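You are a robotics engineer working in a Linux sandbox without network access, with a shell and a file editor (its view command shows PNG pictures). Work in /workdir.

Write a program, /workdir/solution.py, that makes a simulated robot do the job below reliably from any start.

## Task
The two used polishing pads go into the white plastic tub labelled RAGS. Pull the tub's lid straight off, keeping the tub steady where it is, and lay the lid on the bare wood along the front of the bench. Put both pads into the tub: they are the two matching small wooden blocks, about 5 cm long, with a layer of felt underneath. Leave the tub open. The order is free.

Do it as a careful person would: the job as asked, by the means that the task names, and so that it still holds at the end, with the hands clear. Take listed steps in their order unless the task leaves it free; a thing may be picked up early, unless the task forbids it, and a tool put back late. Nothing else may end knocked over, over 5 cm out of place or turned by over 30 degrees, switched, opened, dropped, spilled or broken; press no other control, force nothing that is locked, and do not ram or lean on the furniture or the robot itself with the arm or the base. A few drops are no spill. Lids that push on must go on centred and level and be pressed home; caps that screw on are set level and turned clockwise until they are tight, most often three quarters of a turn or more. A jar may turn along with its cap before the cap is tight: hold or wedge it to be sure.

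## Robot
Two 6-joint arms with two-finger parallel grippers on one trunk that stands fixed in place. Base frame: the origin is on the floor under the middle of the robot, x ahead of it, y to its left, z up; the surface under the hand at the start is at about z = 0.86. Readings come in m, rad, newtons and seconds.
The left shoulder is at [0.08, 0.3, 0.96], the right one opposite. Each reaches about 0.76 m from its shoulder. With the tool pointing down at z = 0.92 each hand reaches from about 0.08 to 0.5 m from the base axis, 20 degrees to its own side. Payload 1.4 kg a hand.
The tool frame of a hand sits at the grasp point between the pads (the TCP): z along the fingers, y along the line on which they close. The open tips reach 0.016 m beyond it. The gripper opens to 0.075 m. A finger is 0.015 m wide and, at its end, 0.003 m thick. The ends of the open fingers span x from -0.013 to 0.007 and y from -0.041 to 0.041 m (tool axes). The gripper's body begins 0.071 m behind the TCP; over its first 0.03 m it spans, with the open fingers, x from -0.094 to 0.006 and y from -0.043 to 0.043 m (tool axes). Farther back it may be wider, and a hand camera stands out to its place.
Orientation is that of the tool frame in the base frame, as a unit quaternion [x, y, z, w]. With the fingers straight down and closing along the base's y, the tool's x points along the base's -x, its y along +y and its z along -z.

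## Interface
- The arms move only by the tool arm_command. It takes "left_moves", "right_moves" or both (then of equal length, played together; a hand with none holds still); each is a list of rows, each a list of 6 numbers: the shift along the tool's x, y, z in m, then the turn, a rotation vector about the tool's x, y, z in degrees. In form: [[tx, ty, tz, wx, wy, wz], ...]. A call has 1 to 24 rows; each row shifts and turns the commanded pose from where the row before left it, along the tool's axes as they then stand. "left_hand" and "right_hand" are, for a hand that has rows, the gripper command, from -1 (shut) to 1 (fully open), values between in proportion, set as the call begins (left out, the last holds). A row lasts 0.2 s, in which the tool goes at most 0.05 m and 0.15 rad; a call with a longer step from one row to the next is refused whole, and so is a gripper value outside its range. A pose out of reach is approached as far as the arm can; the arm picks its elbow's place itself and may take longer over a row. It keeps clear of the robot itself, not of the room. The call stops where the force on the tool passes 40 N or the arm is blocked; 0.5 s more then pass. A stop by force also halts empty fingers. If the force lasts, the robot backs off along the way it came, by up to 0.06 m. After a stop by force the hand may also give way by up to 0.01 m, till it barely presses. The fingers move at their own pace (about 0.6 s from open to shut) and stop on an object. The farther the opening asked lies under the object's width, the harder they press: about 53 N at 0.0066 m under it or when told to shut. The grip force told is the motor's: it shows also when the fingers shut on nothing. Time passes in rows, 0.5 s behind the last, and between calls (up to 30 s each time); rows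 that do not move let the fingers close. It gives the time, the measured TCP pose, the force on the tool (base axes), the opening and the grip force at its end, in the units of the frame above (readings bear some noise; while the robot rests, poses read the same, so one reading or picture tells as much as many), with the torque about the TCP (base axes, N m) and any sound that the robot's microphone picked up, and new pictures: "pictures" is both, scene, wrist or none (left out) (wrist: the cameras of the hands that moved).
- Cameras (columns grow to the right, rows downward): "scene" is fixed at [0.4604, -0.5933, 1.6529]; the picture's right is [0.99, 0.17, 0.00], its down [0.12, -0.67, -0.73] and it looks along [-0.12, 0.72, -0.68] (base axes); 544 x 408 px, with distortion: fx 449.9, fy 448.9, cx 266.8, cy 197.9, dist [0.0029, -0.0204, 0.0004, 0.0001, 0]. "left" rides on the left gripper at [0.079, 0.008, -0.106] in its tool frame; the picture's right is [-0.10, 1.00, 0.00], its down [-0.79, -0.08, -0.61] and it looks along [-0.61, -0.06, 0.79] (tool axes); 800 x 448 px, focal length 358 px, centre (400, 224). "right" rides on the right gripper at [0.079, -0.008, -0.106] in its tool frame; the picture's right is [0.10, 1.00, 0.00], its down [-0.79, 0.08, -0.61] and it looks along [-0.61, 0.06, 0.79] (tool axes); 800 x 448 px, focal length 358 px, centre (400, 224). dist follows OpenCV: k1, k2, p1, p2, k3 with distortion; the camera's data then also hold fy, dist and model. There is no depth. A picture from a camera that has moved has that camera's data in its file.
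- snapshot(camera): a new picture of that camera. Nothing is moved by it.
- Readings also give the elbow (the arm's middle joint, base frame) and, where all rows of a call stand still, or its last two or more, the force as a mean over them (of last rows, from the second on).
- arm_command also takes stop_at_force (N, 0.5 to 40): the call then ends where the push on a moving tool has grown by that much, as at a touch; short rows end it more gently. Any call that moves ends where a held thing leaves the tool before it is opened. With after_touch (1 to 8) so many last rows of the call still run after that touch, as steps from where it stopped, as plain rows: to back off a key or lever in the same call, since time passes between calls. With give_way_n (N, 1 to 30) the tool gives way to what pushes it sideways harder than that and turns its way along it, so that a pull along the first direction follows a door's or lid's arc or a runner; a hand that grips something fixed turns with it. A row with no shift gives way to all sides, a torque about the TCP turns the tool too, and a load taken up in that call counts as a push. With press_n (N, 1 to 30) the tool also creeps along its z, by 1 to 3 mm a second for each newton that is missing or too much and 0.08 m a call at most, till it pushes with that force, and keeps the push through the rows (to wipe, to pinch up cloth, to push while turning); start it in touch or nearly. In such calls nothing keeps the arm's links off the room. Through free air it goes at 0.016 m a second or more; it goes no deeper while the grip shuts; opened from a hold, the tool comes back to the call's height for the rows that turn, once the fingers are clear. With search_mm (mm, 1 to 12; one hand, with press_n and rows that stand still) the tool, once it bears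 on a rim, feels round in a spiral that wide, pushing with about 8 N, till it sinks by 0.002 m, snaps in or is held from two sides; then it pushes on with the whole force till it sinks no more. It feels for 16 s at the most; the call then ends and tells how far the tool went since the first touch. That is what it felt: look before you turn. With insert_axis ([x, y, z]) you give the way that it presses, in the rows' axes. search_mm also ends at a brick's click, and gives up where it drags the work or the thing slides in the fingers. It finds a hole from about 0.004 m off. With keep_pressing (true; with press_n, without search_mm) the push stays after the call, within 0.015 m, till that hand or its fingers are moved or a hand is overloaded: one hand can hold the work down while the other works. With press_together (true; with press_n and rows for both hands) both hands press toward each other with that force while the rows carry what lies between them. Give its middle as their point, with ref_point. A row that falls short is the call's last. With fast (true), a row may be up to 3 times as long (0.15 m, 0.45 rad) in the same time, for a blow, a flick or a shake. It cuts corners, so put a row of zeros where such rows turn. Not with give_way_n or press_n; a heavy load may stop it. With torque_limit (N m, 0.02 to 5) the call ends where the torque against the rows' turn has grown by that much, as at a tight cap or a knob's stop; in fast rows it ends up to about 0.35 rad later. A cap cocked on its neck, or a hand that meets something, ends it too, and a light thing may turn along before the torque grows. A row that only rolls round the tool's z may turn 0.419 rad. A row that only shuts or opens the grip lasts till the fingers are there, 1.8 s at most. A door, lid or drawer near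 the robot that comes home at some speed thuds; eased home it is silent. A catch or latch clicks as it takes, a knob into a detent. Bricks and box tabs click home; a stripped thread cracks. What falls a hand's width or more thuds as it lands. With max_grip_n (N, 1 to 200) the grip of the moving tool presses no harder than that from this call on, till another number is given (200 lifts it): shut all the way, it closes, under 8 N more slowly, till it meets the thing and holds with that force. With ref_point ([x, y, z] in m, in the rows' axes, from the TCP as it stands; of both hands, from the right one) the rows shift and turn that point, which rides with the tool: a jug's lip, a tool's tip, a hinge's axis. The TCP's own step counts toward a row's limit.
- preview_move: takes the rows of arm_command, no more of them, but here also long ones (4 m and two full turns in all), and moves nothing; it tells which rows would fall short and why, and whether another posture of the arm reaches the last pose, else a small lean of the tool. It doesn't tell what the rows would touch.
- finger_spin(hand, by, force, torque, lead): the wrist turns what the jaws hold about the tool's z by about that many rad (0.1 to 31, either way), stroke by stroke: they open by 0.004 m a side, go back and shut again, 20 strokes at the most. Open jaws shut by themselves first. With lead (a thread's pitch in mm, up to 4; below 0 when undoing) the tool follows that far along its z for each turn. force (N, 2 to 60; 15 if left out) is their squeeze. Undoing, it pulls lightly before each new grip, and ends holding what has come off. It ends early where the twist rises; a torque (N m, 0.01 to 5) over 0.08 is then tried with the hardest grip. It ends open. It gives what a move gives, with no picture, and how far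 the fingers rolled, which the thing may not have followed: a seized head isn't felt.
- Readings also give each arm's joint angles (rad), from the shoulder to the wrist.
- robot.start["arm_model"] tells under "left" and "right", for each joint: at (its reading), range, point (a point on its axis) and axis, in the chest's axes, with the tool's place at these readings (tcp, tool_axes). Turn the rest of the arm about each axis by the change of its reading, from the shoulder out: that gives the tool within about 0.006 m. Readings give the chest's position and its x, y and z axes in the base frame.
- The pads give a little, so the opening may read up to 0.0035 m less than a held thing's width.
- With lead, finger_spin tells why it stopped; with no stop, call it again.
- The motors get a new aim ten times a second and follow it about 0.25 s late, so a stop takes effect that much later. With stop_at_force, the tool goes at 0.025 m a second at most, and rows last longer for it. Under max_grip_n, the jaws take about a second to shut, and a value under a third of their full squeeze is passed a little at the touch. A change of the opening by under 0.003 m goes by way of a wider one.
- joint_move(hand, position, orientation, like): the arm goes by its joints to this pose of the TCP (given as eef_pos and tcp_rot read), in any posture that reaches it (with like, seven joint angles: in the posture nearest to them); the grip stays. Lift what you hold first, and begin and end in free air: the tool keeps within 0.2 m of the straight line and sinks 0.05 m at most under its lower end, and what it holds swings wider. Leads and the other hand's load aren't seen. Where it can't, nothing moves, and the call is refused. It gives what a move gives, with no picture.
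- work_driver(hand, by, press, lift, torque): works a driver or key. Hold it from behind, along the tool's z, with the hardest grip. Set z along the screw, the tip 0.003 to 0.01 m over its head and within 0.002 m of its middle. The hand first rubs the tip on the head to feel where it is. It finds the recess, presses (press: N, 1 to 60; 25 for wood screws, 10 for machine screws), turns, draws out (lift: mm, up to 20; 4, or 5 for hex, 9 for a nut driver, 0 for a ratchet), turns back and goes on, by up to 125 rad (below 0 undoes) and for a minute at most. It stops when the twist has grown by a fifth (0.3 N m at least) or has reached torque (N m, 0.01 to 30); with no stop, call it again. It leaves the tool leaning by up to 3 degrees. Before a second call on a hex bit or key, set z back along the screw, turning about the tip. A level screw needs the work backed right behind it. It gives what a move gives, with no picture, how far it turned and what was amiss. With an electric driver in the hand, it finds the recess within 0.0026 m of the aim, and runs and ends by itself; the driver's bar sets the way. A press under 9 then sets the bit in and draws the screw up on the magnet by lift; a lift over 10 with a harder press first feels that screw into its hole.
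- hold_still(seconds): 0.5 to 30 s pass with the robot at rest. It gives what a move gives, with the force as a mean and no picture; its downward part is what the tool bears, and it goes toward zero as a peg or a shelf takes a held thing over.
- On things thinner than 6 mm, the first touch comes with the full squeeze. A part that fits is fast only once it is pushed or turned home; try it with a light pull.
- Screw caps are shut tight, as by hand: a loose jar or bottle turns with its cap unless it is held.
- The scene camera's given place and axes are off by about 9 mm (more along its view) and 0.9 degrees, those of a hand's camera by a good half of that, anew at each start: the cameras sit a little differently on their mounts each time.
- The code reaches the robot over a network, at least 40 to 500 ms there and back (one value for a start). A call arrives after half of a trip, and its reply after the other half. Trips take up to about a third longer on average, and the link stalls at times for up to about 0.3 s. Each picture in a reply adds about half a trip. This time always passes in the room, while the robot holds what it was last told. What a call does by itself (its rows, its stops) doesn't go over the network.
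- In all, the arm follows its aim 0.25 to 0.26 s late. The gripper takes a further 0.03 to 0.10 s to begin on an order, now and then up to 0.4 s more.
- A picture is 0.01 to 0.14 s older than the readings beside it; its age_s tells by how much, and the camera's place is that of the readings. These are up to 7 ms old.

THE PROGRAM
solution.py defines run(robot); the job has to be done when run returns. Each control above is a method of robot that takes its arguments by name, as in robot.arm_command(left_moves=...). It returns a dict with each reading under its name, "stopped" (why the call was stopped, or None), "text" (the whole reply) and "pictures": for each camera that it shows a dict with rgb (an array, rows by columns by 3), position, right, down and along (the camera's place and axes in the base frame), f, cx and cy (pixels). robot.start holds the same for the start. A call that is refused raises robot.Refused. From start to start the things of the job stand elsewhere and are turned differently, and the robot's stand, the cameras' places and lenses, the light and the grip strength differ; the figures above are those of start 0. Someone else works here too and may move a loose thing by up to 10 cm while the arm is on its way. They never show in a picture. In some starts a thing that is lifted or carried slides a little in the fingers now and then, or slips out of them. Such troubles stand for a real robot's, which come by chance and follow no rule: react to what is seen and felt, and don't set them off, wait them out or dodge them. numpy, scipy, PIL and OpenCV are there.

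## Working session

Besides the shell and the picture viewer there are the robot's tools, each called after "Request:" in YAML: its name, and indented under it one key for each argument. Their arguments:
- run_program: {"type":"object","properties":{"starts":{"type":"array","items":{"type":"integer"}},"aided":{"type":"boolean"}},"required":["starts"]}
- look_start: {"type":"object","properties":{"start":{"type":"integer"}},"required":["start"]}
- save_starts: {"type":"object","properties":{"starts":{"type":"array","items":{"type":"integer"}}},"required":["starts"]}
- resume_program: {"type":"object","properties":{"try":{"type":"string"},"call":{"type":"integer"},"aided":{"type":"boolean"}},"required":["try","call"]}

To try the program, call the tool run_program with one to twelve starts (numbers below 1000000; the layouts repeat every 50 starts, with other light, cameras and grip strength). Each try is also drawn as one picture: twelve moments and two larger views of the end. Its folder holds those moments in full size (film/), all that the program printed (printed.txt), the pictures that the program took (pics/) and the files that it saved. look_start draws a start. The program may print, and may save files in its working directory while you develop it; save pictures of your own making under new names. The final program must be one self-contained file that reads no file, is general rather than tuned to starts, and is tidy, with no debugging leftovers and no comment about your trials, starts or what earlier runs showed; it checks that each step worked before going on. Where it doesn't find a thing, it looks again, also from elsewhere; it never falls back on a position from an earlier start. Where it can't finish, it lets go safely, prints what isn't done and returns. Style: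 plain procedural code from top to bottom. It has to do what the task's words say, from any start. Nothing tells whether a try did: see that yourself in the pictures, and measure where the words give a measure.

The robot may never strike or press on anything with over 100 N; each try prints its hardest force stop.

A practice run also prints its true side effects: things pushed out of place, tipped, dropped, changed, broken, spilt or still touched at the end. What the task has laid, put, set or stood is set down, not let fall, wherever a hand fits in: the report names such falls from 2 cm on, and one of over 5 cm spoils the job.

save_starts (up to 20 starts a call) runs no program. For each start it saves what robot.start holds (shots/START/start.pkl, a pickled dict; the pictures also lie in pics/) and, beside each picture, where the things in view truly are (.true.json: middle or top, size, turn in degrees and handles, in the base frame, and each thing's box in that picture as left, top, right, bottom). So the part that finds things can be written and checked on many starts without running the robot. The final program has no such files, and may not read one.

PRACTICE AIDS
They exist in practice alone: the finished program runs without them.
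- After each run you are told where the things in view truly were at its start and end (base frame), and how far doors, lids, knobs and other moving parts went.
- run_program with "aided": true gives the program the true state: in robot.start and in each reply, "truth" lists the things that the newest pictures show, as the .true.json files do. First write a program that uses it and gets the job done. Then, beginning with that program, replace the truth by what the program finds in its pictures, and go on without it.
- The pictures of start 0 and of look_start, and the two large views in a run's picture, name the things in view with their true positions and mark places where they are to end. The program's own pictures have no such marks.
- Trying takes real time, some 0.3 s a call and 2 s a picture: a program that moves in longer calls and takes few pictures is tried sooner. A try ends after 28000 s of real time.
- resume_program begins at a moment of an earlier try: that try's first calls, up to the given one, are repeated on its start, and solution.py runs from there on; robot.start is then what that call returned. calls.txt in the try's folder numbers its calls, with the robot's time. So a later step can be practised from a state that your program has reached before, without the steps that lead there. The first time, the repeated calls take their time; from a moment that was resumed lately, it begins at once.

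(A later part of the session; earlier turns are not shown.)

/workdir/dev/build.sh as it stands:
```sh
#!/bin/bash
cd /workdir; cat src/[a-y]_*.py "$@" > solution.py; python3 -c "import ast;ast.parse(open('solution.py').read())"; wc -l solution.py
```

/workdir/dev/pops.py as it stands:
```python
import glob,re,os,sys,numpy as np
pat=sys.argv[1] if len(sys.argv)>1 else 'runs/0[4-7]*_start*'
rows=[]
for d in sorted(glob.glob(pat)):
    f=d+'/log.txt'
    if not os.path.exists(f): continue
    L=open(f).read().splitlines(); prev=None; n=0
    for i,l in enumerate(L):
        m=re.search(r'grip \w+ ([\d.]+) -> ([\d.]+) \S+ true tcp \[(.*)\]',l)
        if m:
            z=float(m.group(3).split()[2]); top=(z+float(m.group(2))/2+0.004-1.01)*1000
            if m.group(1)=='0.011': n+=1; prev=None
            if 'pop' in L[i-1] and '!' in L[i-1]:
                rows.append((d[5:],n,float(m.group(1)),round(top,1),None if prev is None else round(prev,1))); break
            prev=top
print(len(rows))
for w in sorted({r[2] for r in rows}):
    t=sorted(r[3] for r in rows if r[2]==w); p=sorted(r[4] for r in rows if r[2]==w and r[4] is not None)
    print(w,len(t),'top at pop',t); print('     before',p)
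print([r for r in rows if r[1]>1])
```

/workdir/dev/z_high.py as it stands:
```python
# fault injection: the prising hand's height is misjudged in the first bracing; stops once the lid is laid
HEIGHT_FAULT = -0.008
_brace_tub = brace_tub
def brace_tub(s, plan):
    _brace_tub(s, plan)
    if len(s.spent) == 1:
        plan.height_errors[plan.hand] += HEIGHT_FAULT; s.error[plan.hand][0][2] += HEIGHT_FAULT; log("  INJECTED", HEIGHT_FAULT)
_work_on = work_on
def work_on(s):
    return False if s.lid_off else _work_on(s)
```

```bash
cd /workdir && sed -i 's/^HEIGHT_FAULT = .*/HEIGHT_FAULT = 0.007/' dev/z_high.py; dev/build.sh dev/z_log.py dev/z_high.py
```

```text
1725 solution.py
```

Request:
run_program:
  starts: [21,1,8,5]
  aided: true

```text
start 21: the program ran to its end; ended at 137 s after 78 calls; force stops 0; side effects: none; picture: runs/088_start21/film.png
truly, at the start (base frame, m): white tub middle [0.487, -0.035, 0.935], turned -140.0 degrees; felt oil pad middle [0.472, -0.2, 0.874], turned -175.0 degrees; felt wax pad middle [0.537, -0.166, 0.874], turned 92.0 degrees; guitar bridge middle [0.645, -0.265, 0.869], turned -10.0 degrees; steel screw dish middle [0.645, -0.165, 0.872], turned -90.0 degrees; white tub lid middle [0.487, -0.035, 1.014], turned -140.0 degrees
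truly, at the end (base frame, m): white tub middle [0.486, -0.037, 0.935], turned -146.0 degrees; bench front strip top [0.455, -0.7, 0.86], turned -90.0 degrees; felt oil pad middle [0.472, -0.2, 0.874], turned -175.0 degrees; felt wax pad middle [0.537, -0.166, 0.874], turned 92.0 degrees; white tub lid middle [0.459, 0.177, 0.863], turned -107.0 degrees
truly, parts that move: first new fret slides from 0 (shut) to 2 (open) mm: 0 at the start, 0 to 0 on the way, 0 at the end; second new fret slides from 0 (shut) to 2 (open) mm: 0 at the start, 0 to 0 on the way, 0 at the end; pickup selector switch turns from -22 (shut) to 22 (open) degrees: -0 at the start, -0 to -0 on the way, -0 at the end; low E tuning key turns from 0 (shut) to 360 (open) degrees: -0 at the start, -0 to -0 on the way, -0 at the end; A tuning key turns from 0 (shut) to 360 (open) degrees: -0 at the start, -0 to -0 on the way, -0 at the end; D tuning key turns from 0 (shut) to 360 (open) degrees: -0 at the start, -0 to -0 on the way, -0 at the end
Not done for certain: the lid is off, but it has not been seen lying wholly on the bare wood.
Not done: only 0 of the two pads are known to be in the tub.

start 1: the program ran to its end; ended at 150 s after 80 calls; force stops 0; side effects: none; picture: runs/088_start1/film.png
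truly, at the start (base frame, m): white tub middle [0.504, 0.07, 0.935], turned -154.0 degrees; felt oil pad middle [0.55, -0.181, 0.874], turned -114.0 degrees; felt wax pad middle [0.471, -0.132, 0.874], turned 111.0 degrees; white tub lid middle [0.504, 0.07, 1.014], turned -154.0 degrees; oil dish middle [0.695, 0.23, 0.874], turned -90.0 degrees; sanding block middle [0.715, 0.32, 0.878], turned -2.0 degrees; guitar bridge middle [0.695, -0.165, 0.869], turned -10.0 degrees; pickup selector switch middle [0.75, -0.334, 0.967], turned to -0.0 degrees (shut -22.0, open 22.0); green buffing compound bar middle [0.753, -0.218, 0.871], turned -84.0 degrees; bone nut blank middle [0.735, 0.145, 0.866], turned -82.0 degrees; steel screw dish middle [0.695, -0.065, 0.872], turned -90.0 degrees; practice fingerboard middle [0.745, 0.515, 0.875], turned -90.0 degrees; D tuning key middle [0.799, 0.215, 0.905], turned to -0.0 degrees (shut 0.0, open 360.0); A tuning key middle [0.799, 0.18, 0.914], turned to -0.0 degrees (shut 0.0, open 360.0); low E tuning key middle [0.799, 0.145, 0.922], turned to -0.0 degrees (shut 0.0, open 360.0); old toothbrush middle [0.765, -0.07, 0.871], turned -88.0 degrees
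truly, at the end (base frame, m): white tub middle [0.507, 0.069, 0.935], turned -153.0 degrees; bench front strip top [0.505, -0.6, 0.86], turned -90.0 degrees; felt oil pad middle [0.55, -0.181, 0.874], turned -114.0 degrees; felt wax pad middle [0.471, -0.132, 0.874], turned 111.0 degrees; white tub lid middle [0.511, 0.275, 0.863], turned -90.0 degrees
truly, parts that move: pickup selector switch turns from -22 (shut) to 22 (open) degrees: -0 at the start, -0 to -0 on the way, -0 at the end; D tuning key turns from 0 (shut) to 360 (open) degrees: -0 at the start, -0 to -0 on the way, -0 at the end; A tuning key turns from 0 (shut) to 360 (open) degrees: -0 at the start, -0 to -0 on the way, -0 at the end; low E tuning key turns from 0 (shut) to 360 (open) degrees: -0 at the start, -0 to -0 on the way, -0 at the end; first new fret slides from 0 (shut) to 2 (open) mm: 0 at the start, 0 to 0 on the way, 0 at the end; second new fret slides from 0 (shut) to 2 (open) mm: 0 at the start, 0 to 0 on the way, 0 at the end; third new fret slides from 0 (shut) to 2 (open) mm: 0 at the start, 0 to 0 on the way, 0 at the end
Not done for certain: the lid is off, but it has not been seen lying wholly on the bare wood.
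Not done: only 0 of the two pads are known to be in the tub.

start 8: the program ran to its end; ended at 180 s after 102 calls; force stops 0; side effects: none; picture: runs/088_start8/film.png
truly, at the start (base frame, m): white tub middle [0.539, 0.138, 0.935], turned -141.0 degrees; felt oil pad middle [0.551, -0.169, 0.874], turned -137.0 degrees; felt wax pad middle [0.477, -0.147, 0.874], turned 161.0 degrees; white tub lid middle [0.539, 0.138, 1.014], turned -141.0 degrees; oil dish middle [0.695, 0.23, 0.874], turned -90.0 degrees; sanding block middle [0.715, 0.32, 0.878], turned -2.0 degrees; guitar bridge middle [0.695, -0.165, 0.869], turned -10.0 degrees; bone nut blank middle [0.735, 0.145, 0.866], turned -82.0 degrees; steel screw dish middle [0.695, -0.065, 0.872], turned -90.0 degrees; practice fingerboard middle [0.745, 0.515, 0.875], turned -90.0 degrees; D tuning key middle [0.799, 0.215, 0.905], turned to -0.0 degrees (shut 0.0, open 360.0); fret hammer middle [0.775, 0.425, 0.87], turned 0.0 degrees; A tuning key middle [0.799, 0.18, 0.914], turned to -0.0 degrees (shut 0.0, open 360.0); low E tuning key middle [0.799, 0.145, 0.922], turned to -0.0 degrees (shut 0.0, open 360.0); old toothbrush middle [0.765, -0.07, 0.871], turned -88.0 degrees
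truly, at the end (base frame, m): white tub middle [0.546, 0.14, 0.935], turned -139.0 degrees; bench front strip top [0.505, -0.6, 0.86], turned -90.0 degrees; felt oil pad middle [0.551, -0.169, 0.874], turned -137.0 degrees; felt wax pad middle [0.477, -0.147, 0.874], turned 161.0 degrees; white tub lid middle [0.488, 0.35, 0.863], turned -145.0 degrees
truly, parts that move: D tuning key turns from 0 (shut) to 360 (open) degrees: -0 at the start, -0 to -0 on the way, -0 at the end; A tuning key turns from 0 (shut) to 360 (open) degrees: -0 at the start, -0 to -0 on the way, -0 at the end; low E tuning key turns from 0 (shut) to 360 (open) degrees: -0 at the start, -0 to -0 on the way, -0 at the end; first new fret slides from 0 (shut) to 2 (open) mm: 0 at the start, 0 to 0 on the way, 0 at the end; second new fret slides from 0 (shut) to 2 (open) mm: 0 at the start, 0 to 0 on the way, 0 at the end; third new fret slides from 0 (shut) to 2 (open) mm: 0 at the start, 0 to 0 on the way, 0 at the end; high E tuning key turns from 0 (shut) to 360 (open) degrees: 0 at the start, 0 to 0 on the way, 0 at the end; B tuning key turns from 0 (shut) to 360 (open) degrees: 0 at the start, 0 to 0 on the way, 0 at the end
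Setback: the fingers are sliding on the tub's walls.
Not done for certain: the lid is off, but it has not been seen lying wholly on the bare wood.
Not done: only 0 of the two pads are known to be in the tub.

start 5: the program ran to its end; ended at 170 s after 98 calls; force stops 0; side effects: none; picture: runs/088_start5/film.png
truly, at the start (base frame, m): white tub middle [0.474, 0.119, 0.935], turned 94.0 degrees; bench front strip top [0.455, -0.65, 0.86], turned -90.0 degrees; felt oil pad middle [0.468, -0.272, 0.874], turned -156.0 degrees; felt wax pad middle [0.38, -0.024, 0.874], turned 99.0 degrees; white tub lid middle [0.474, 0.119, 1.014], turned 94.0 degrees; guitar bridge middle [0.645, -0.215, 0.869], turned -10.0 degrees; sanding block middle [0.665, 0.27, 0.878], turned -2.0 degrees; first new fret middle [0.617, 0.465, 0.894], slid to 0.0 (shut 0.0, open 0.002); oil dish middle [0.645, 0.18, 0.874], turned -90.0 degrees; second new fret middle [0.651, 0.465, 0.894], slid to 0.0 (shut 0.0, open 0.002); green buffing compound bar middle [0.703, -0.268, 0.871], turned -84.0 degrees; steel screw dish middle [0.645, -0.115, 0.872], turned -90.0 degrees; third new fret middle [0.683, 0.465, 0.894], slid to 0.0 (shut 0.0, open 0.002); practice fingerboard middle [0.695, 0.465, 0.875], turned -90.0 degrees; bone nut blank middle [0.685, 0.095, 0.866], turned -82.0 degrees; fret hammer middle [0.725, 0.375, 0.87], turned 0.0 degrees
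truly, at the end (base frame, m): white tub middle [0.475, 0.122, 0.935], turned 92.0 degrees; bench front strip top [0.455, -0.65, 0.86], turned -90.0 degrees; felt oil pad middle [0.468, -0.272, 0.874], turned -156.0 degrees; felt wax pad middle [0.38, -0.024, 0.874], turned 99.0 degrees; first new fret middle [0.617, 0.465, 0.894], slid to 0.0 (shut 0.0, open 0.002); white tub lid middle [0.472, -0.134, 0.863], turned 30.0 degrees; second new fret middle [0.651, 0.465, 0.894], slid to 0.0 (shut 0.0, open 0.002)
truly, parts that move: first new fret slides from 0 (shut) to 2 (open) mm: 0 at the start, 0 to 0 on the way, 0 at the end; second new fret slides from 0 (shut) to 2 (open) mm: 0 at the start, 0 to 0 on the way, 0 at the end; third new fret slides from 0 (shut) to 2 (open) mm: 0 at the start, 0 to 0 on the way, 0 at the end; low E tuning key turns from 0 (shut) to 360 (open) degrees: -0 at the start, -0 to -0 on the way, -0 at the end; A tuning key turns from 0 (shut) to 360 (open) degrees: -0 at the start, -0 to -0 on the way, -0 at the end; D tuning key turns from 0 (shut) to 360 (open) degrees: -0 at the start, -0 to -0 on the way, -0 at the end; high E tuning key turns from 0 (shut) to 360 (open) degrees: 0 at the start, 0 to 0 on the way, 0 at the end; B tuning key turns from 0 (shut) to 360 (open) degrees: 0 at the start, 0 to 0 on the way, 0 at the end
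Not done for certain: the lid is off, but it has not been seen lying wholly on the bare wood.
Not done: only 0 of the two pads are known to be in the tub.
```

```bash
cd /workdir && cp dev/final_v2.py solution.py; python3 dev/pops.py 'runs/088*'; for d in runs/088*; do echo "== $d"; grep "after loosen\|after draw\|SETBACK\|  ! " $d/log.txt | sed 's/oil pad.*w \[/w [/' | cut -c1-150 | head -12; done
```

```text
4
0.019 1 top at pop [1.3]
     before [-1.7]
0.027 2 top at pop [7.7, 10.5]
     before [5.2, 8.2]
0.031 1 top at pop [8.3]
     before [5.5]
[('088_start1', 2, 0.031, 8.3, 5.5), ('088_start21', 2, 0.027, 7.7, 5.2), ('088_start5', 3, 0.027, 10.5, 8.2), ('088_start8', 2, 0.019, 1.3, -1.7)]
== runs/088_start1
[44 t=83]    ! None pop
[48 t=88]   after loosen_lid ite tub:[0.506, 0.068, 0.935]y-153t0 tub lid:[0.506, 0.068, 1.015]y-153t0 w [0.0375, 0.0045]
[60 t=108]   after draw_lid ite tub:[0.507, 0.068, 0.935]y-154t0 tub lid:[0.498, 0.085, 1.014]y-154t0 w [0.026, 0.0045]
== runs/088_start21
[41 t=74]    ! None pop
[45 t=79]   after loosen_lid ite tub:[0.485, -0.037, 0.935]y-145t0 tub lid:[0.485, -0.037, 1.015]y-146t0 w [0.0342, 0.0038]
[58 t=99]   after draw_lid ite tub:[0.487, -0.038, 0.935]y-146t0 tub lid:[0.474, -0.022, 1.014]y-147t0 w [0.0262, 0.0038]
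== runs/088_start5
[60 t=103]    ! None pop
[64 t=108]   after loosen_lid ite tub:[0.474, 0.122, 0.935]y92t0 tub lid:[0.474, 0.121, 1.017]y92t3 w [0.0036, 0.0342]
[78 t=129]   after draw_lid ite tub:[0.475, 0.123, 0.935]y92t0 tub lid:[0.475, 0.105, 1.014]y91t0 w [0.0036, 0.026]
== runs/088_start8
[39 t=67]   SETBACK in loosen_lid the fingers are sliding on the tub's walls
[40 t=67]   after loosen_lid ite tub:[0.543, 0.133, 0.935]y-138t0 tub lid:[0.543, 0.133, 1.014]y-138t0 w [0.0034, 0.0047]
[65 t=119]    ! None pop
[69 t=124]   after loosen_lid ite tub:[0.546, 0.137, 0.935]y-137t0 tub lid:[0.546, 0.137, 1.017]y-137t2 w [0.0034, 0.0254]
[82 t=141]   after draw_lid ite tub:[0.547, 0.141, 0.935]y-139t0 tub lid:[0.531, 0.127, 1.014]y-138t0 w [0.0034, 0.0264]
```

```bash
cd /workdir && cat dev/z_drop2.py; sed -i 's/^HEIGHT_FAULT = .*/HEIGHT_FAULT = 0.0/' dev/z_high.py; dev/build.sh dev/z_log.py dev/z_drop2.py dev/z_high.py
```

```text
import inspect
DROP = SimpleNamespace(done=False, n=0)
_check_hold = check_hold
def check_hold(s):
    caller = inspect.stack()[1].function
    kind = int(abs(s.robot.start["left_eef_pos"][0] * 1e4 + s.robot.start["right_eef_pos"][1] * 1e4 + s.robot.start["right_eef_pos"][2] * 1e4)) % 4
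    h = s.held.hand
    if not DROP.done and s.held.name == "lid":
        p, R = s.held.taken_at
        inward = s.brace.inward
        if caller == "draw_lid" and kind < 3:
            DROP.done = True
            push, twist = ((0.009, 0), (0.003, 0.14), (0.005, -0.12))[kind]
            settle(s, {h: (p + push * inward + 0.008 * UP, spin(2, twist) @ R)}, tries=2)
            set_grip(s, h, 0.03, rest=1)
            shift_hand(s, h, -0.04 * inward, 0.02)
        elif caller == "lift_lid":
            DROP.done = True
            shift_hand(s, h, -0.05 * inward, 0.045, openings={h: 0.05})
        if DROP.done:
            set_grip(s, h, 0)
            s.robot.snapshot(camera="scene"); log("  ! dropped", kind, things())
    _check_hold(s)
_work_on = work_on
def work_on(s):
    return False if s.lid_off else _work_on(s)
1752 solution.py
```

Request:
run_program:
  starts: [21,9,10,19]
  aided: true

```text
start 21: the program ran to its end; ended at 2 s after 2 calls; force stops 0; side effects: none; picture: runs/089_start21/film.png
truly, at the start (base frame, m): white tub middle [0.487, -0.035, 0.935], turned -140.0 degrees; felt oil pad middle [0.472, -0.2, 0.874], turned -175.0 degrees; felt wax pad middle [0.537, -0.166, 0.874], turned 92.0 degrees; guitar bridge middle [0.645, -0.265, 0.869], turned -10.0 degrees; steel screw dish middle [0.645, -0.165, 0.872], turned -90.0 degrees; white tub lid middle [0.487, -0.035, 1.014], turned -140.0 degrees
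truly, at the end (base frame, m): white tub middle [0.487, -0.035, 0.935], turned -140.0 degrees; felt oil pad middle [0.472, -0.2, 0.874], turned -175.0 degrees; felt wax pad middle [0.537, -0.166, 0.874], turned 92.0 degrees; guitar bridge middle [0.645, -0.265, 0.869], turned -10.0 degrees; steel screw dish middle [0.645, -0.165, 0.872], turned -90.0 degrees; white tub lid middle [0.487, -0.035, 1.014], turned -140.0 degrees; bone nut blank middle [0.685, 0.045, 0.866], turned -82.0 degrees
CRASH                      ~~~~~~~~^^^
  File "solution.py", line 1742, in work_on
    return False if s.lid_off else _work_on(s)
                                   ~~~~~~~~^^^
  File "solution.py", line 1742, in work_on
    return False if s.lid_off else _work_on(s)
                                   ~~~~~~~~^^^
  [Previous line repeated 991 more times]
RecursionError: maximum recursion depth exceeded

start 9: the program ran to its end; ended at 2 s after 2 calls; force stops 0; side effects: none; picture: runs/089_start9/film.png
truly, at the start (base frame, m): white tub middle [0.539, 0.089, 0.935], turned 58.0 degrees; felt oil pad middle [0.578, -0.123, 0.874], turned -178.0 degrees; felt wax pad middle [0.42, -0.066, 0.874], turned -54.0 degrees; white tub lid middle [0.539, 0.089, 1.014], turned 58.0 degrees; first new fret middle [0.667, 0.415, 0.894], slid to 0.0 (shut 0.0, open 0.002); guitar bridge middle [0.695, -0.265, 0.869], turned -10.0 degrees; second new fret middle [0.701, 0.415, 0.894], slid to 0.0 (shut 0.0, open 0.002); steel screw dish middle [0.695, -0.165, 0.872], turned -90.0 degrees; sanding block middle [0.715, 0.22, 0.878], turned -2.0 degrees; oil dish middle [0.695, 0.13, 0.874], turned -90.0 degrees; green buffing compound bar middle [0.753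, -0.318, 0.871], turned -84.0 degrees; third new fret middle [0.733, 0.415, 0.894], slid to 0.0 (shut 0.0, open 0.002); practice fingerboard middle [0.745, 0.415, 0.875], turned -90.0 degrees; old toothbrush middle [0.765, -0.17, 0.871], turned -88.0 degrees; fret hammer middle [0.775, 0.325, 0.87], turned 0.0 degrees; bone nut blank middle [0.735, 0.045, 0.866], turned -82.0 degrees
truly, at the end (base frame, m): white tub middle [0.539, 0.089, 0.935], turned 58.0 degrees; felt oil pad middle [0.578, -0.123, 0.874], turned -178.0 degrees; felt wax pad middle [0.42, -0.066, 0.874], turned -54.0 degrees; white tub lid middle [0.539, 0.089, 1.014], turned 58.0 degrees; first new fret middle [0.667, 0.415, 0.894], slid to 0.0 (shut 0.0, open 0.002); guitar bridge middle [0.695, -0.265, 0.869], turned -10.0 degrees; second new fret middle [0.701, 0.415, 0.894], slid to 0.0 (shut 0.0, open 0.002); steel screw dish middle [0.695, -0.165, 0.872], turned -90.0 degrees; sanding block middle [0.715, 0.22, 0.878], turned -2.0 degrees; oil dish middle [0.695, 0.13, 0.874], turned -90.0 degrees; third new fret middle [0.733, 0.415, 0.894], slid to 0.0 (shut 0.0, open 0.002); green buffing compound bar middle [0.753, -0.318, 0.871], turned -84.0 degrees; practice fingerboard middle [0.745, 0.415, 0.875], turned -90.0 degrees; old toothbrush middle [0.765, -0.17, 0.871], turned -88.0 degrees; fret hammer middle [0.775, 0.325, 0.87], turned 0.0 degrees; bone nut blank middle [0.735, 0.045, 0.866], turned -82.0 degrees
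truly, parts that move: first new fret slides from 0 (shut) to 2 (open) mm: 0 at the start, 0 to 0 on the way, 0 at the end; second new fret slides from 0 (shut) to 2 (open) mm: 0 at the start, 0 to 0 on the way, 0 at the end; third new fret slides from 0 (shut) to 2 (open) mm: 0 at the start, 0 to 0 on the way, 0 at the end
CRASH                      ~~~~~~~~^^^
  File "solution.py", line 1742, in work_on
    return False if s.lid_off else _work_on(s)
                                   ~~~~~~~~^^^
  File "solution.py", line 1742, in work_on
    return False if s.lid_off else _work_on(s)
                                   ~~~~~~~~^^^
  [Previous line repeated 991 more times]
RecursionError: maximum recursion depth exceeded

start 10: the program ran to its end; ended at 2 s after 2 calls; force stops 0; side effects: none; picture: runs/089_start10/film.png
truly, at the start (base frame, m): white tub middle [0.527, 0.224, 0.935], turned 104.0 degrees; felt oil pad middle [0.604, -0.078, 0.874], turned -100.0 degrees; felt wax pad middle [0.524, -0.118, 0.874], turned -126.0 degrees; white tub lid middle [0.527, 0.224, 1.014], turned 104.0 degrees; guitar bridge middle [0.695, -0.115, 0.869], turned -10.0 degrees; pickup selector switch middle [0.75, -0.284, 0.967], turned to -0.0 degrees (shut -22.0, open 22.0); green buffing compound bar middle [0.753, -0.168, 0.871], turned -84.0 degrees; oil dish middle [0.695, 0.28, 0.874], turned -90.0 degrees; sanding block middle [0.715, 0.37, 0.878], turned -2.0 degrees; steel screw dish middle [0.695, -0.015, 0.872], turned -90.0 degrees; bone nut blank middle [0.735, 0.195, 0.866], turned -82.0 degrees
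truly, at the end (base frame, m): white tub middle [0.527, 0.224, 0.935], turned 104.0 degrees; felt oil pad middle [0.604, -0.078, 0.874], turned -100.0 degrees; felt wax pad middle [0.524, -0.118, 0.874], turned -126.0 degrees; white tub lid middle [0.527, 0.224, 1.014], turned 104.0 degrees; guitar bridge middle [0.695, -0.115, 0.869], turned -10.0 degrees; pickup selector switch middle [0.75, -0.284, 0.967], turned to -0.0 degrees (shut -22.0, open 22.0); green buffing compound bar middle [0.753, -0.168, 0.871], turned -84.0 degrees; oil dish middle [0.695, 0.28, 0.874], turned -90.0 degrees; sanding block middle [0.715, 0.37, 0.878], turned -2.0 degrees; steel screw dish middle [0.695, -0.015, 0.872], turned -90.0 degrees; bone nut blank middle [0.735, 0.195, 0.866], turned -82.0 degrees
truly, parts that move: pickup selector switch turns from -22 (shut) to 22 (open) degrees: -0 at the start, -0 to -0 on the way, -0 at the end
CRASH                      ~~~~~~~~^^^
  File "solution.py", line 1742, in work_on
    return False if s.lid_off else _work_on(s)
                                   ~~~~~~~~^^^
  File "solution.py", line 1742, in work_on
    return False if s.lid_off else _work_on(s)
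                                   ~~~~~~~~^^^
  [Previous line repeated 991 more times]
RecursionError: maximum recursion depth exceeded

start 19: the program ran to its end; ended at 3 s after 2 calls; force stops 0; side effects: none; picture: runs/089_start19/film.png
truly, at the start (base frame, m): white tub middle [0.528, -0.015, 0.935], turned -163.0 degrees; bench front strip top [0.505, -0.65, 0.86], turned -90.0 degrees; felt oil pad middle [0.577, -0.125, 0.874], turned 85.0 degrees; felt wax pad middle [0.421, -0.131, 0.874], turned -103.0 degrees; guitar bridge middle [0.695, -0.215, 0.869], turned -10.0 degrees; first new fret middle [0.667, 0.465, 0.894], slid to 0.0 (shut 0.0, open 0.002); white tub lid middle [0.528, -0.015, 1.014], turned -163.0 degrees; steel screw dish middle [0.695, -0.115, 0.872], turned -90.0 degrees; green buffing compound bar middle [0.753, -0.268, 0.871], turned -84.0 degrees; practice fingerboard middle [0.745, 0.465, 0.875], turned -90.0 degrees
truly, at the end (base frame, m): white tub middle [0.528, -0.015, 0.935], turned -163.0 degrees; bench front strip top [0.505, -0.65, 0.86], turned -90.0 degrees; felt oil pad middle [0.577, -0.125, 0.874], turned 85.0 degrees; felt wax pad middle [0.421, -0.131, 0.874], turned -103.0 degrees; guitar bridge middle [0.695, -0.215, 0.869], turned -10.0 degrees; first new fret middle [0.667, 0.465, 0.894], slid to 0.0 (shut 0.0, open 0.002); white tub lid middle [0.528, -0.015, 1.014], turned -163.0 degrees; steel screw dish middle [0.695, -0.115, 0.872], turned -90.0 degrees; green buffing compound bar middle [0.753, -0.268, 0.871], turned -84.0 degrees; practice fingerboard middle [0.745, 0.465, 0.875], turned -90.0 degrees
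truly, parts that move: first new fret slides from 0 (shut) to 2 (open) mm: 0 at the start, 0 to 0 on the way, 0 at the end
CRASH                      ~~~~~~~~^^^
  File "solution.py", line 1742, in work_on
    return False if s.lid_off else _work_on(s)
                                   ~~~~~~~~^^^
  File "solution.py", line 1742, in work_on
    return False if s.lid_off else _work_on(s)
                                   ~~~~~~~~^^^
  [Previous line repeated 991 more times]
RecursionError: maximum recursion depth exceeded
```

```bash
cd /workdir && cp dev/final_v2.py solution.py; for d in runs/089*; do echo "== $d"; grep "after \|SETBACK\|  ! " $d/log.txt | sed 's/oil pad.*w \[/w [/' | cut -c1-130 | tail -n +4 | head -10; done
```

```text
== runs/089_start10
== runs/089_start19
== runs/089_start21
== runs/089_start9
```

```bash
cd /workdir && dev/build.sh dev/z_log.py dev/z_drop2.py
```

```text
1742 solution.py
```

Request:
run_program:
  starts: [21,9,10,19]
  aided: true

```text
start 21: the program ran to its end; ended at 176 s after 102 calls; force stops 0; side effects: none; picture: runs/090_start21/film.png
truly, at the start (base frame, m): white tub middle [0.487, -0.035, 0.935], turned -140.0 degrees; felt oil pad middle [0.472, -0.2, 0.874], turned -175.0 degrees; felt wax pad middle [0.537, -0.166, 0.874], turned 92.0 degrees; guitar bridge middle [0.645, -0.265, 0.869], turned -10.0 degrees; steel screw dish middle [0.645, -0.165, 0.872], turned -90.0 degrees; white tub lid middle [0.487, -0.035, 1.014], turned -140.0 degrees
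truly, at the end (base frame, m): white tub middle [0.491, -0.047, 0.935], turned -134.0 degrees; bench front strip top [0.455, -0.7, 0.86], turned -90.0 degrees; felt oil pad middle [0.472, -0.2, 0.874], turned -175.0 degrees; felt wax pad middle [0.537, -0.166, 0.874], turned 92.0 degrees; white tub lid middle [0.464, 0.174, 0.863], turned -100.0 degrees
truly, parts that move: first new fret slides from 0 (shut) to 2 (open) mm: 0 at the start, 0 to 0 on the way, 0 at the end; second new fret slides from 0 (shut) to 2 (open) mm: 0 at the start, 0 to 0 on the way, 0 at the end; pickup selector switch turns from -22 (shut) to 22 (open) degrees: -0 at the start, -0 to -0 on the way, -0 at the end; low E tuning key turns from 0 (shut) to 360 (open) degrees: -0 at the start, -0 to -0 on the way, -0 at the end; A tuning key turns from 0 (shut) to 360 (open) degrees: -0 at the start, -0 to -0 on the way, -0 at the end; D tuning key turns from 0 (shut) to 360 (open) degrees: -0 at the start, -0 to -0 on the way, -0 at the end
Setback: the lid has slipped out of the left hand.
Not done for certain: the lid is off, but it has not been seen lying wholly on the bare wood.
Not done: only 0 of the two pads are known to be in the tub.

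start 9: the program ran to its end; ended at 162 s after 102 calls; force stops 0; side effects: none; picture: runs/090_start9/film.png
truly, at the start (base frame, m): white tub middle [0.539, 0.089, 0.935], turned 58.0 degrees; felt oil pad middle [0.578, -0.123, 0.874], turned -178.0 degrees; felt wax pad middle [0.42, -0.066, 0.874], turned -54.0 degrees; white tub lid middle [0.539, 0.089, 1.014], turned 58.0 degrees; first new fret middle [0.667, 0.415, 0.894], slid to 0.0 (shut 0.0, open 0.002); guitar bridge middle [0.695, -0.265, 0.869], turned -10.0 degrees; second new fret middle [0.701, 0.415, 0.894], slid to 0.0 (shut 0.0, open 0.002); steel screw dish middle [0.695, -0.165, 0.872], turned -90.0 degrees; sanding block middle [0.715, 0.22, 0.878], turned -2.0 degrees; oil dish middle [0.695, 0.13, 0.874], turned -90.0 degrees; green buffing compound bar middle [0.753, -0.318, 0.871], turned -84.0 degrees; third new fret middle [0.733, 0.415, 0.894], slid to 0.0 (shut 0.0, open 0.002); practice fingerboard middle [0.745, 0.415, 0.875], turned -90.0 degrees; old toothbrush middle [0.765, -0.17, 0.871], turned -88.0 degrees; fret hammer middle [0.775, 0.325, 0.87], turned 0.0 degrees; bone nut blank middle [0.735, 0.045, 0.866], turned -82.0 degrees
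truly, at the end (base frame, m): white tub middle [0.542, 0.093, 0.935], turned 59.0 degrees; bench front strip top [0.505, -0.7, 0.86], turned -90.0 degrees; felt oil pad middle [0.578, -0.123, 0.874], turned -178.0 degrees; felt wax pad middle [0.42, -0.066, 0.874], turned -54.0 degrees; white tub lid middle [0.519, -0.279, 0.863], turned 68.0 degrees
truly, parts that move: first new fret slides from 0 (shut) to 2 (open) mm: 0 at the start, 0 to 0 on the way, 0 at the end; second new fret slides from 0 (shut) to 2 (open) mm: 0 at the start, 0 to 0 on the way, 0 at the end; third new fret slides from 0 (shut) to 2 (open) mm: 0 at the start, 0 to 0 on the way, 0 at the end; low E tuning key turns from 0 (shut) to 360 (open) degrees: -0 at the start, -0 to -0 on the way, -0 at the end; A tuning key turns from 0 (shut) to 360 (open) degrees: -0 at the start, -0 to -0 on the way, -0 at the end; D tuning key turns from 0 (shut) to 360 (open) degrees: -0 at the start, -0 to -0 on the way, -0 at the end
Setback: the lid has slipped out of the right hand.
Not done for certain: the lid is off, but it has not been seen lying wholly on the bare wood.
Not done: only 0 of the two pads are known to be in the tub.

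start 10: the program ran to its end; ended at 178 s after 109 calls; force stops 0; side effects: none; picture: runs/090_start10/film.png
truly, at the start (base frame, m): white tub middle [0.527, 0.224, 0.935], turned 104.0 degrees; felt oil pad middle [0.604, -0.078, 0.874], turned -100.0 degrees; felt wax pad middle [0.524, -0.118, 0.874], turned -126.0 degrees; white tub lid middle [0.527, 0.224, 1.014], turned 104.0 degrees; guitar bridge middle [0.695, -0.115, 0.869], turned -10.0 degrees; pickup selector switch middle [0.75, -0.284, 0.967], turned to -0.0 degrees (shut -22.0, open 22.0); green buffing compound bar middle [0.753, -0.168, 0.871], turned -84.0 degrees; oil dish middle [0.695, 0.28, 0.874], turned -90.0 degrees; sanding block middle [0.715, 0.37, 0.878], turned -2.0 degrees; steel screw dish middle [0.695, -0.015, 0.872], turned -90.0 degrees; bone nut blank middle [0.735, 0.195, 0.866], turned -82.0 degrees
truly, at the end (base frame, m): white tub middle [0.529, 0.227, 0.935], turned 101.0 degrees; bench front strip top [0.505, -0.55, 0.86], turned -90.0 degrees; felt oil pad middle [0.604, -0.078, 0.874], turned -100.0 degrees; felt wax pad middle [0.524, -0.118, 0.874], turned -126.0 degrees
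truly, parts that move: pickup selector switch turns from -22 (shut) to 22 (open) degrees: -0 at the start, -0 to -0 on the way, -0 at the end; low E tuning key turns from 0 (shut) to 360 (open) degrees: -0 at the start, -0 to -0 on the way, -0 at the end; A tuning key turns from 0 (shut) to 360 (open) degrees: -0 at the start, -0 to -0 on the way, -0 at the end; D tuning key turns from 0 (shut) to 360 (open) degrees: -0 at the start, -0 to -0 on the way, -0 at the end; high E tuning key turns from 0 (shut) to 360 (open) degrees: 0 at the start, 0 to 0 on the way, 0 at the end; B tuning key turns from 0 (shut) to 360 (open) degrees: 0 at the start, 0 to 0 on the way, 0 at the end
Setback: the lid has slipped out of the right hand.
Not done for certain: the lid is off, but it has not been seen lying wholly on the bare wood.
Not done: only 0 of the two pads are known to be in the tub.

start 19: the program ran to its end; ended at 213 s after 117 calls; force stops 0; side effects: none; picture: runs/090_start19/film.png
truly, at the start (base frame, m): white tub middle [0.528, -0.015, 0.935], turned -163.0 degrees; bench front strip top [0.505, -0.65, 0.86], turned -90.0 degrees; felt oil pad middle [0.577, -0.125, 0.874], turned 85.0 degrees; felt wax pad middle [0.421, -0.131, 0.874], turned -103.0 degrees; guitar bridge middle [0.695, -0.215, 0.869], turned -10.0 degrees; first new fret middle [0.667, 0.465, 0.894], slid to 0.0 (shut 0.0, open 0.002); white tub lid middle [0.528, -0.015, 1.014], turned -163.0 degrees; steel screw dish middle [0.695, -0.115, 0.872], turned -90.0 degrees; green buffing compound bar middle [0.753, -0.268, 0.871], turned -84.0 degrees; practice fingerboard middle [0.745, 0.465, 0.875], turned -90.0 degrees
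truly, at the end (base frame, m): white tub middle [0.528, -0.018, 0.935], turned -161.0 degrees; bench front strip top [0.505, -0.65, 0.86], turned -90.0 degrees; felt oil pad middle [0.577, -0.125, 0.874], turned 85.0 degrees; felt wax pad middle [0.421, -0.131, 0.874], turned -103.0 degrees; white tub lid middle [0.486, 0.177, 0.863], turned -102.0 degrees
truly, parts that move: first new fret slides from 0 (shut) to 2 (open) mm: 0 at the start, 0 to 0 on the way, 0 at the end; low E tuning key turns from 0 (shut) to 360 (open) degrees: -0 at the start, -0 to -0 on the way, -0 at the end; A tuning key turns from 0 (shut) to 360 (open) degrees: -0 at the start, -0 to -0 on the way, -0 at the end; D tuning key turns from 0 (shut) to 360 (open) degrees: -0 at the start, -0 to -0 on the way, -0 at the end; B tuning key turns from 0 (shut) to 360 (open) degrees: 0 at the start, 0 to 0 on the way, 0 at the end; high E tuning key turns from 0 (shut) to 360 (open) degrees: 0 at the start, 0 to 0 on the way, 0 at the end
Setback: the lid has slipped out of the left hand.
Not done for certain: the lid is off, but it has not been seen lying wholly on the bare wood.
Not done: only 0 of the two pads are known to be in the tub.
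```

```bash
cd /workdir && cp dev/final_v2.py solution.py; for d in runs/090*; do echo "== $d"; grep "after \|SETBACK\|  ! " $d/log.txt | sed 's/oil pad.*w \[/w [/; s/oil pad.*//' | cut -c1-130 | tail -n +4 | head -10; done
```

```text
== runs/090_start10
[46 t=76]   after draw_lid ite tub:[0.527, 0.228, 0.935]y101t0 tub lid:[0.521, 0.214, 1.016]y100t2 w [0.0041, 0.0263]
[56 t=88]   ! dropped 3 ite tub:[0.527, 0.227, 0.935]y101t0 tub lid:[0.528, 0.182, 1.014]y100t0 
[56 t=88]   SETBACK in lift_lid the lid has slipped out of the right hand
[57 t=88]   after lift_lid ite tub:[0.527, 0.227, 0.935]y101t0 tub lid:[0.528, 0.182, 1.014]y100t0 w [0.0041, 0.0]
[68 t=106]   after loosen_lid ite tub:[0.527, 0.228, 0.935]y100t0 tub lid:[0.529, 0.186, 1.014]y100t1 w [0.0041, 0.0111]
[81 t=125]   after push_lid_back ite tub:[0.528, 0.226, 0.935]y101t0 tub lid:[0.53, 0.184, 1.014]y100t0 w [0.0041, 0.0039]
[99 t=152]   after lift_lid ite tub:[0.529, 0.227, 0.935]y101t0 tub lid:[0.532, 0.186, 1.053]y102t0 w [0.0041, 0.0062]
[108 t=174]   after lay_lid ite tub:[0.529, 0.227, 0.935]y101t0 tub lid:[0.494, 0.047, 0.863]y12t0 w [0.0041, 0.026]
== runs/090_start19
[48 t=89]   ! dropped 0 ite tub:[0.526, -0.018, 0.935]y-158t0 tub lid:[0.536, -0.025, 1.014]y-179t0 
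[48 t=89]   SETBACK in draw_lid the lid has slipped out of the left hand
[49 t=89]   after draw_lid ite tub:[0.526, -0.018, 0.935]y-158t0 tub lid:[0.536, -0.025, 1.014]y-179t0 w [0.0, 0.0035]
[61 t=110]   after loosen_lid ite tub:[0.53, -0.02, 0.935]y-159t0 tub lid:[0.539, -0.027, 1.014]y179t0 w [0.0109, 0.0035]
[76 t=135]   after push_lid_back ite tub:[0.528, -0.02, 0.935]y-161t0 tub lid:[0.531, -0.011, 1.014]y-178t0 w [0.0039, 0.0035]
[96 t=168]   after draw_lid ite tub:[0.528, -0.018, 0.935]y-161t0 tub lid:[0.525, 0.006, 1.014]y-177t0 w [0.0261, 0.0035]
[106 t=183]   after lift_lid ite tub:[0.528, -0.018, 0.935]y-161t0 tub lid:[0.524, 0.006, 1.052]y-177t1 w [0.0062, 0.0035]
[116 t=208]   after lay_lid ite tub:[0.528, -0.018, 0.935]y-161t0 tub lid:[0.486, 0.177, 0.863]y-102t0 w [0.0261, 0.0035]
== runs/090_start21
[45 t=79]   ! dropped 0 ite tub:[0.492, -0.047, 0.935]y-133t0 tub lid:[0.481, -0.034, 1.014]y-138t0 
[45 t=79]   SETBACK in draw_lid the lid has slipped out of the left hand
[46 t=79]   after draw_lid ite tub:[0.492, -0.047, 0.935]y-133t0 tub lid:[0.481, -0.034, 1.014]y-138t0 w [0.0, 0.0038]
[59 t=100]   after loosen_lid ite tub:[0.491, -0.048, 0.935]y-134t0 tub lid:[0.48, -0.034, 1.014]y-139t0 w [0.011, 0.0038]
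[75 t=125]   after push_lid_back ite tub:[0.491, -0.047, 0.935]y-134t0 tub lid:[0.48, -0.034, 1.014]y-139t0 w [0.0042, 0.0038]
[92 t=153]   after lift_lid ite tub:[0.491, -0.047, 0.935]y-134t0 tub lid:[0.479, -0.034, 1.052]y-139t4 w [0.0061, 0.0038]
[101 t=173]   after lay_lid ite tub:[0.491, -0.047, 0.935]y-134t0 tub lid:[0.464, 0.174, 0.863]y-100t0 w [0.0258, 0.0038]
== runs/090_start9
[47 t=75]   ! dropped 2 ite tub:[0.539, 0.089, 0.935]y60t0 tub lid:[0.545, 0.065, 1.014]y57t0 
[47 t=75]   SETBACK in draw_lid the lid has slipped out of the right hand
[48 t=75]   after draw_lid ite tub:[0.539, 0.089, 0.935]y60t0 tub lid:[0.545, 0.065, 1.014]y57t0 w [0.0035, 0.0]
[61 t=94]   after loosen_lid ite tub:[0.543, 0.094, 0.935]y59t0 tub lid:[0.549, 0.07, 1.014]y56t0 w [0.0035, 0.011]
[73 t=112]   after push_lid_back ite tub:[0.543, 0.094, 0.935]y59t0 tub lid:[0.549, 0.07, 1.014]y56t0 w [0.0035, 0.0039]
[91 t=138]   after lift_lid ite tub:[0.542, 0.093, 0.935]y59t0 tub lid:[0.548, 0.07, 1.049]y56t1 w [0.0035, 0.0062]
[101 t=159]   after lay_lid ite tub:[0.542, 0.093, 0.935]y59t0 tub lid:[0.519, -0.279, 0.863]y68t0 w [0.0035, 0.026]
```

```bash
cd /workdir && dev/build.sh && cp solution.py dev/final_v3.py && awk 'length>120' solution.py | wc -l; python3 -m pyflakes solution.py 2>&1 | head; grep -n -i -E "open\(|pickle|truth|\.save\(|imwrite|INJECT|debug" solution.py | head; ls runs | sed 's/.*_start//' | sort -n | uniq | awk '$1>=170' | tr '\n' ' '
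```

```text
1591 solution.py
0
python3.13: No module named pyflakes
172 
```

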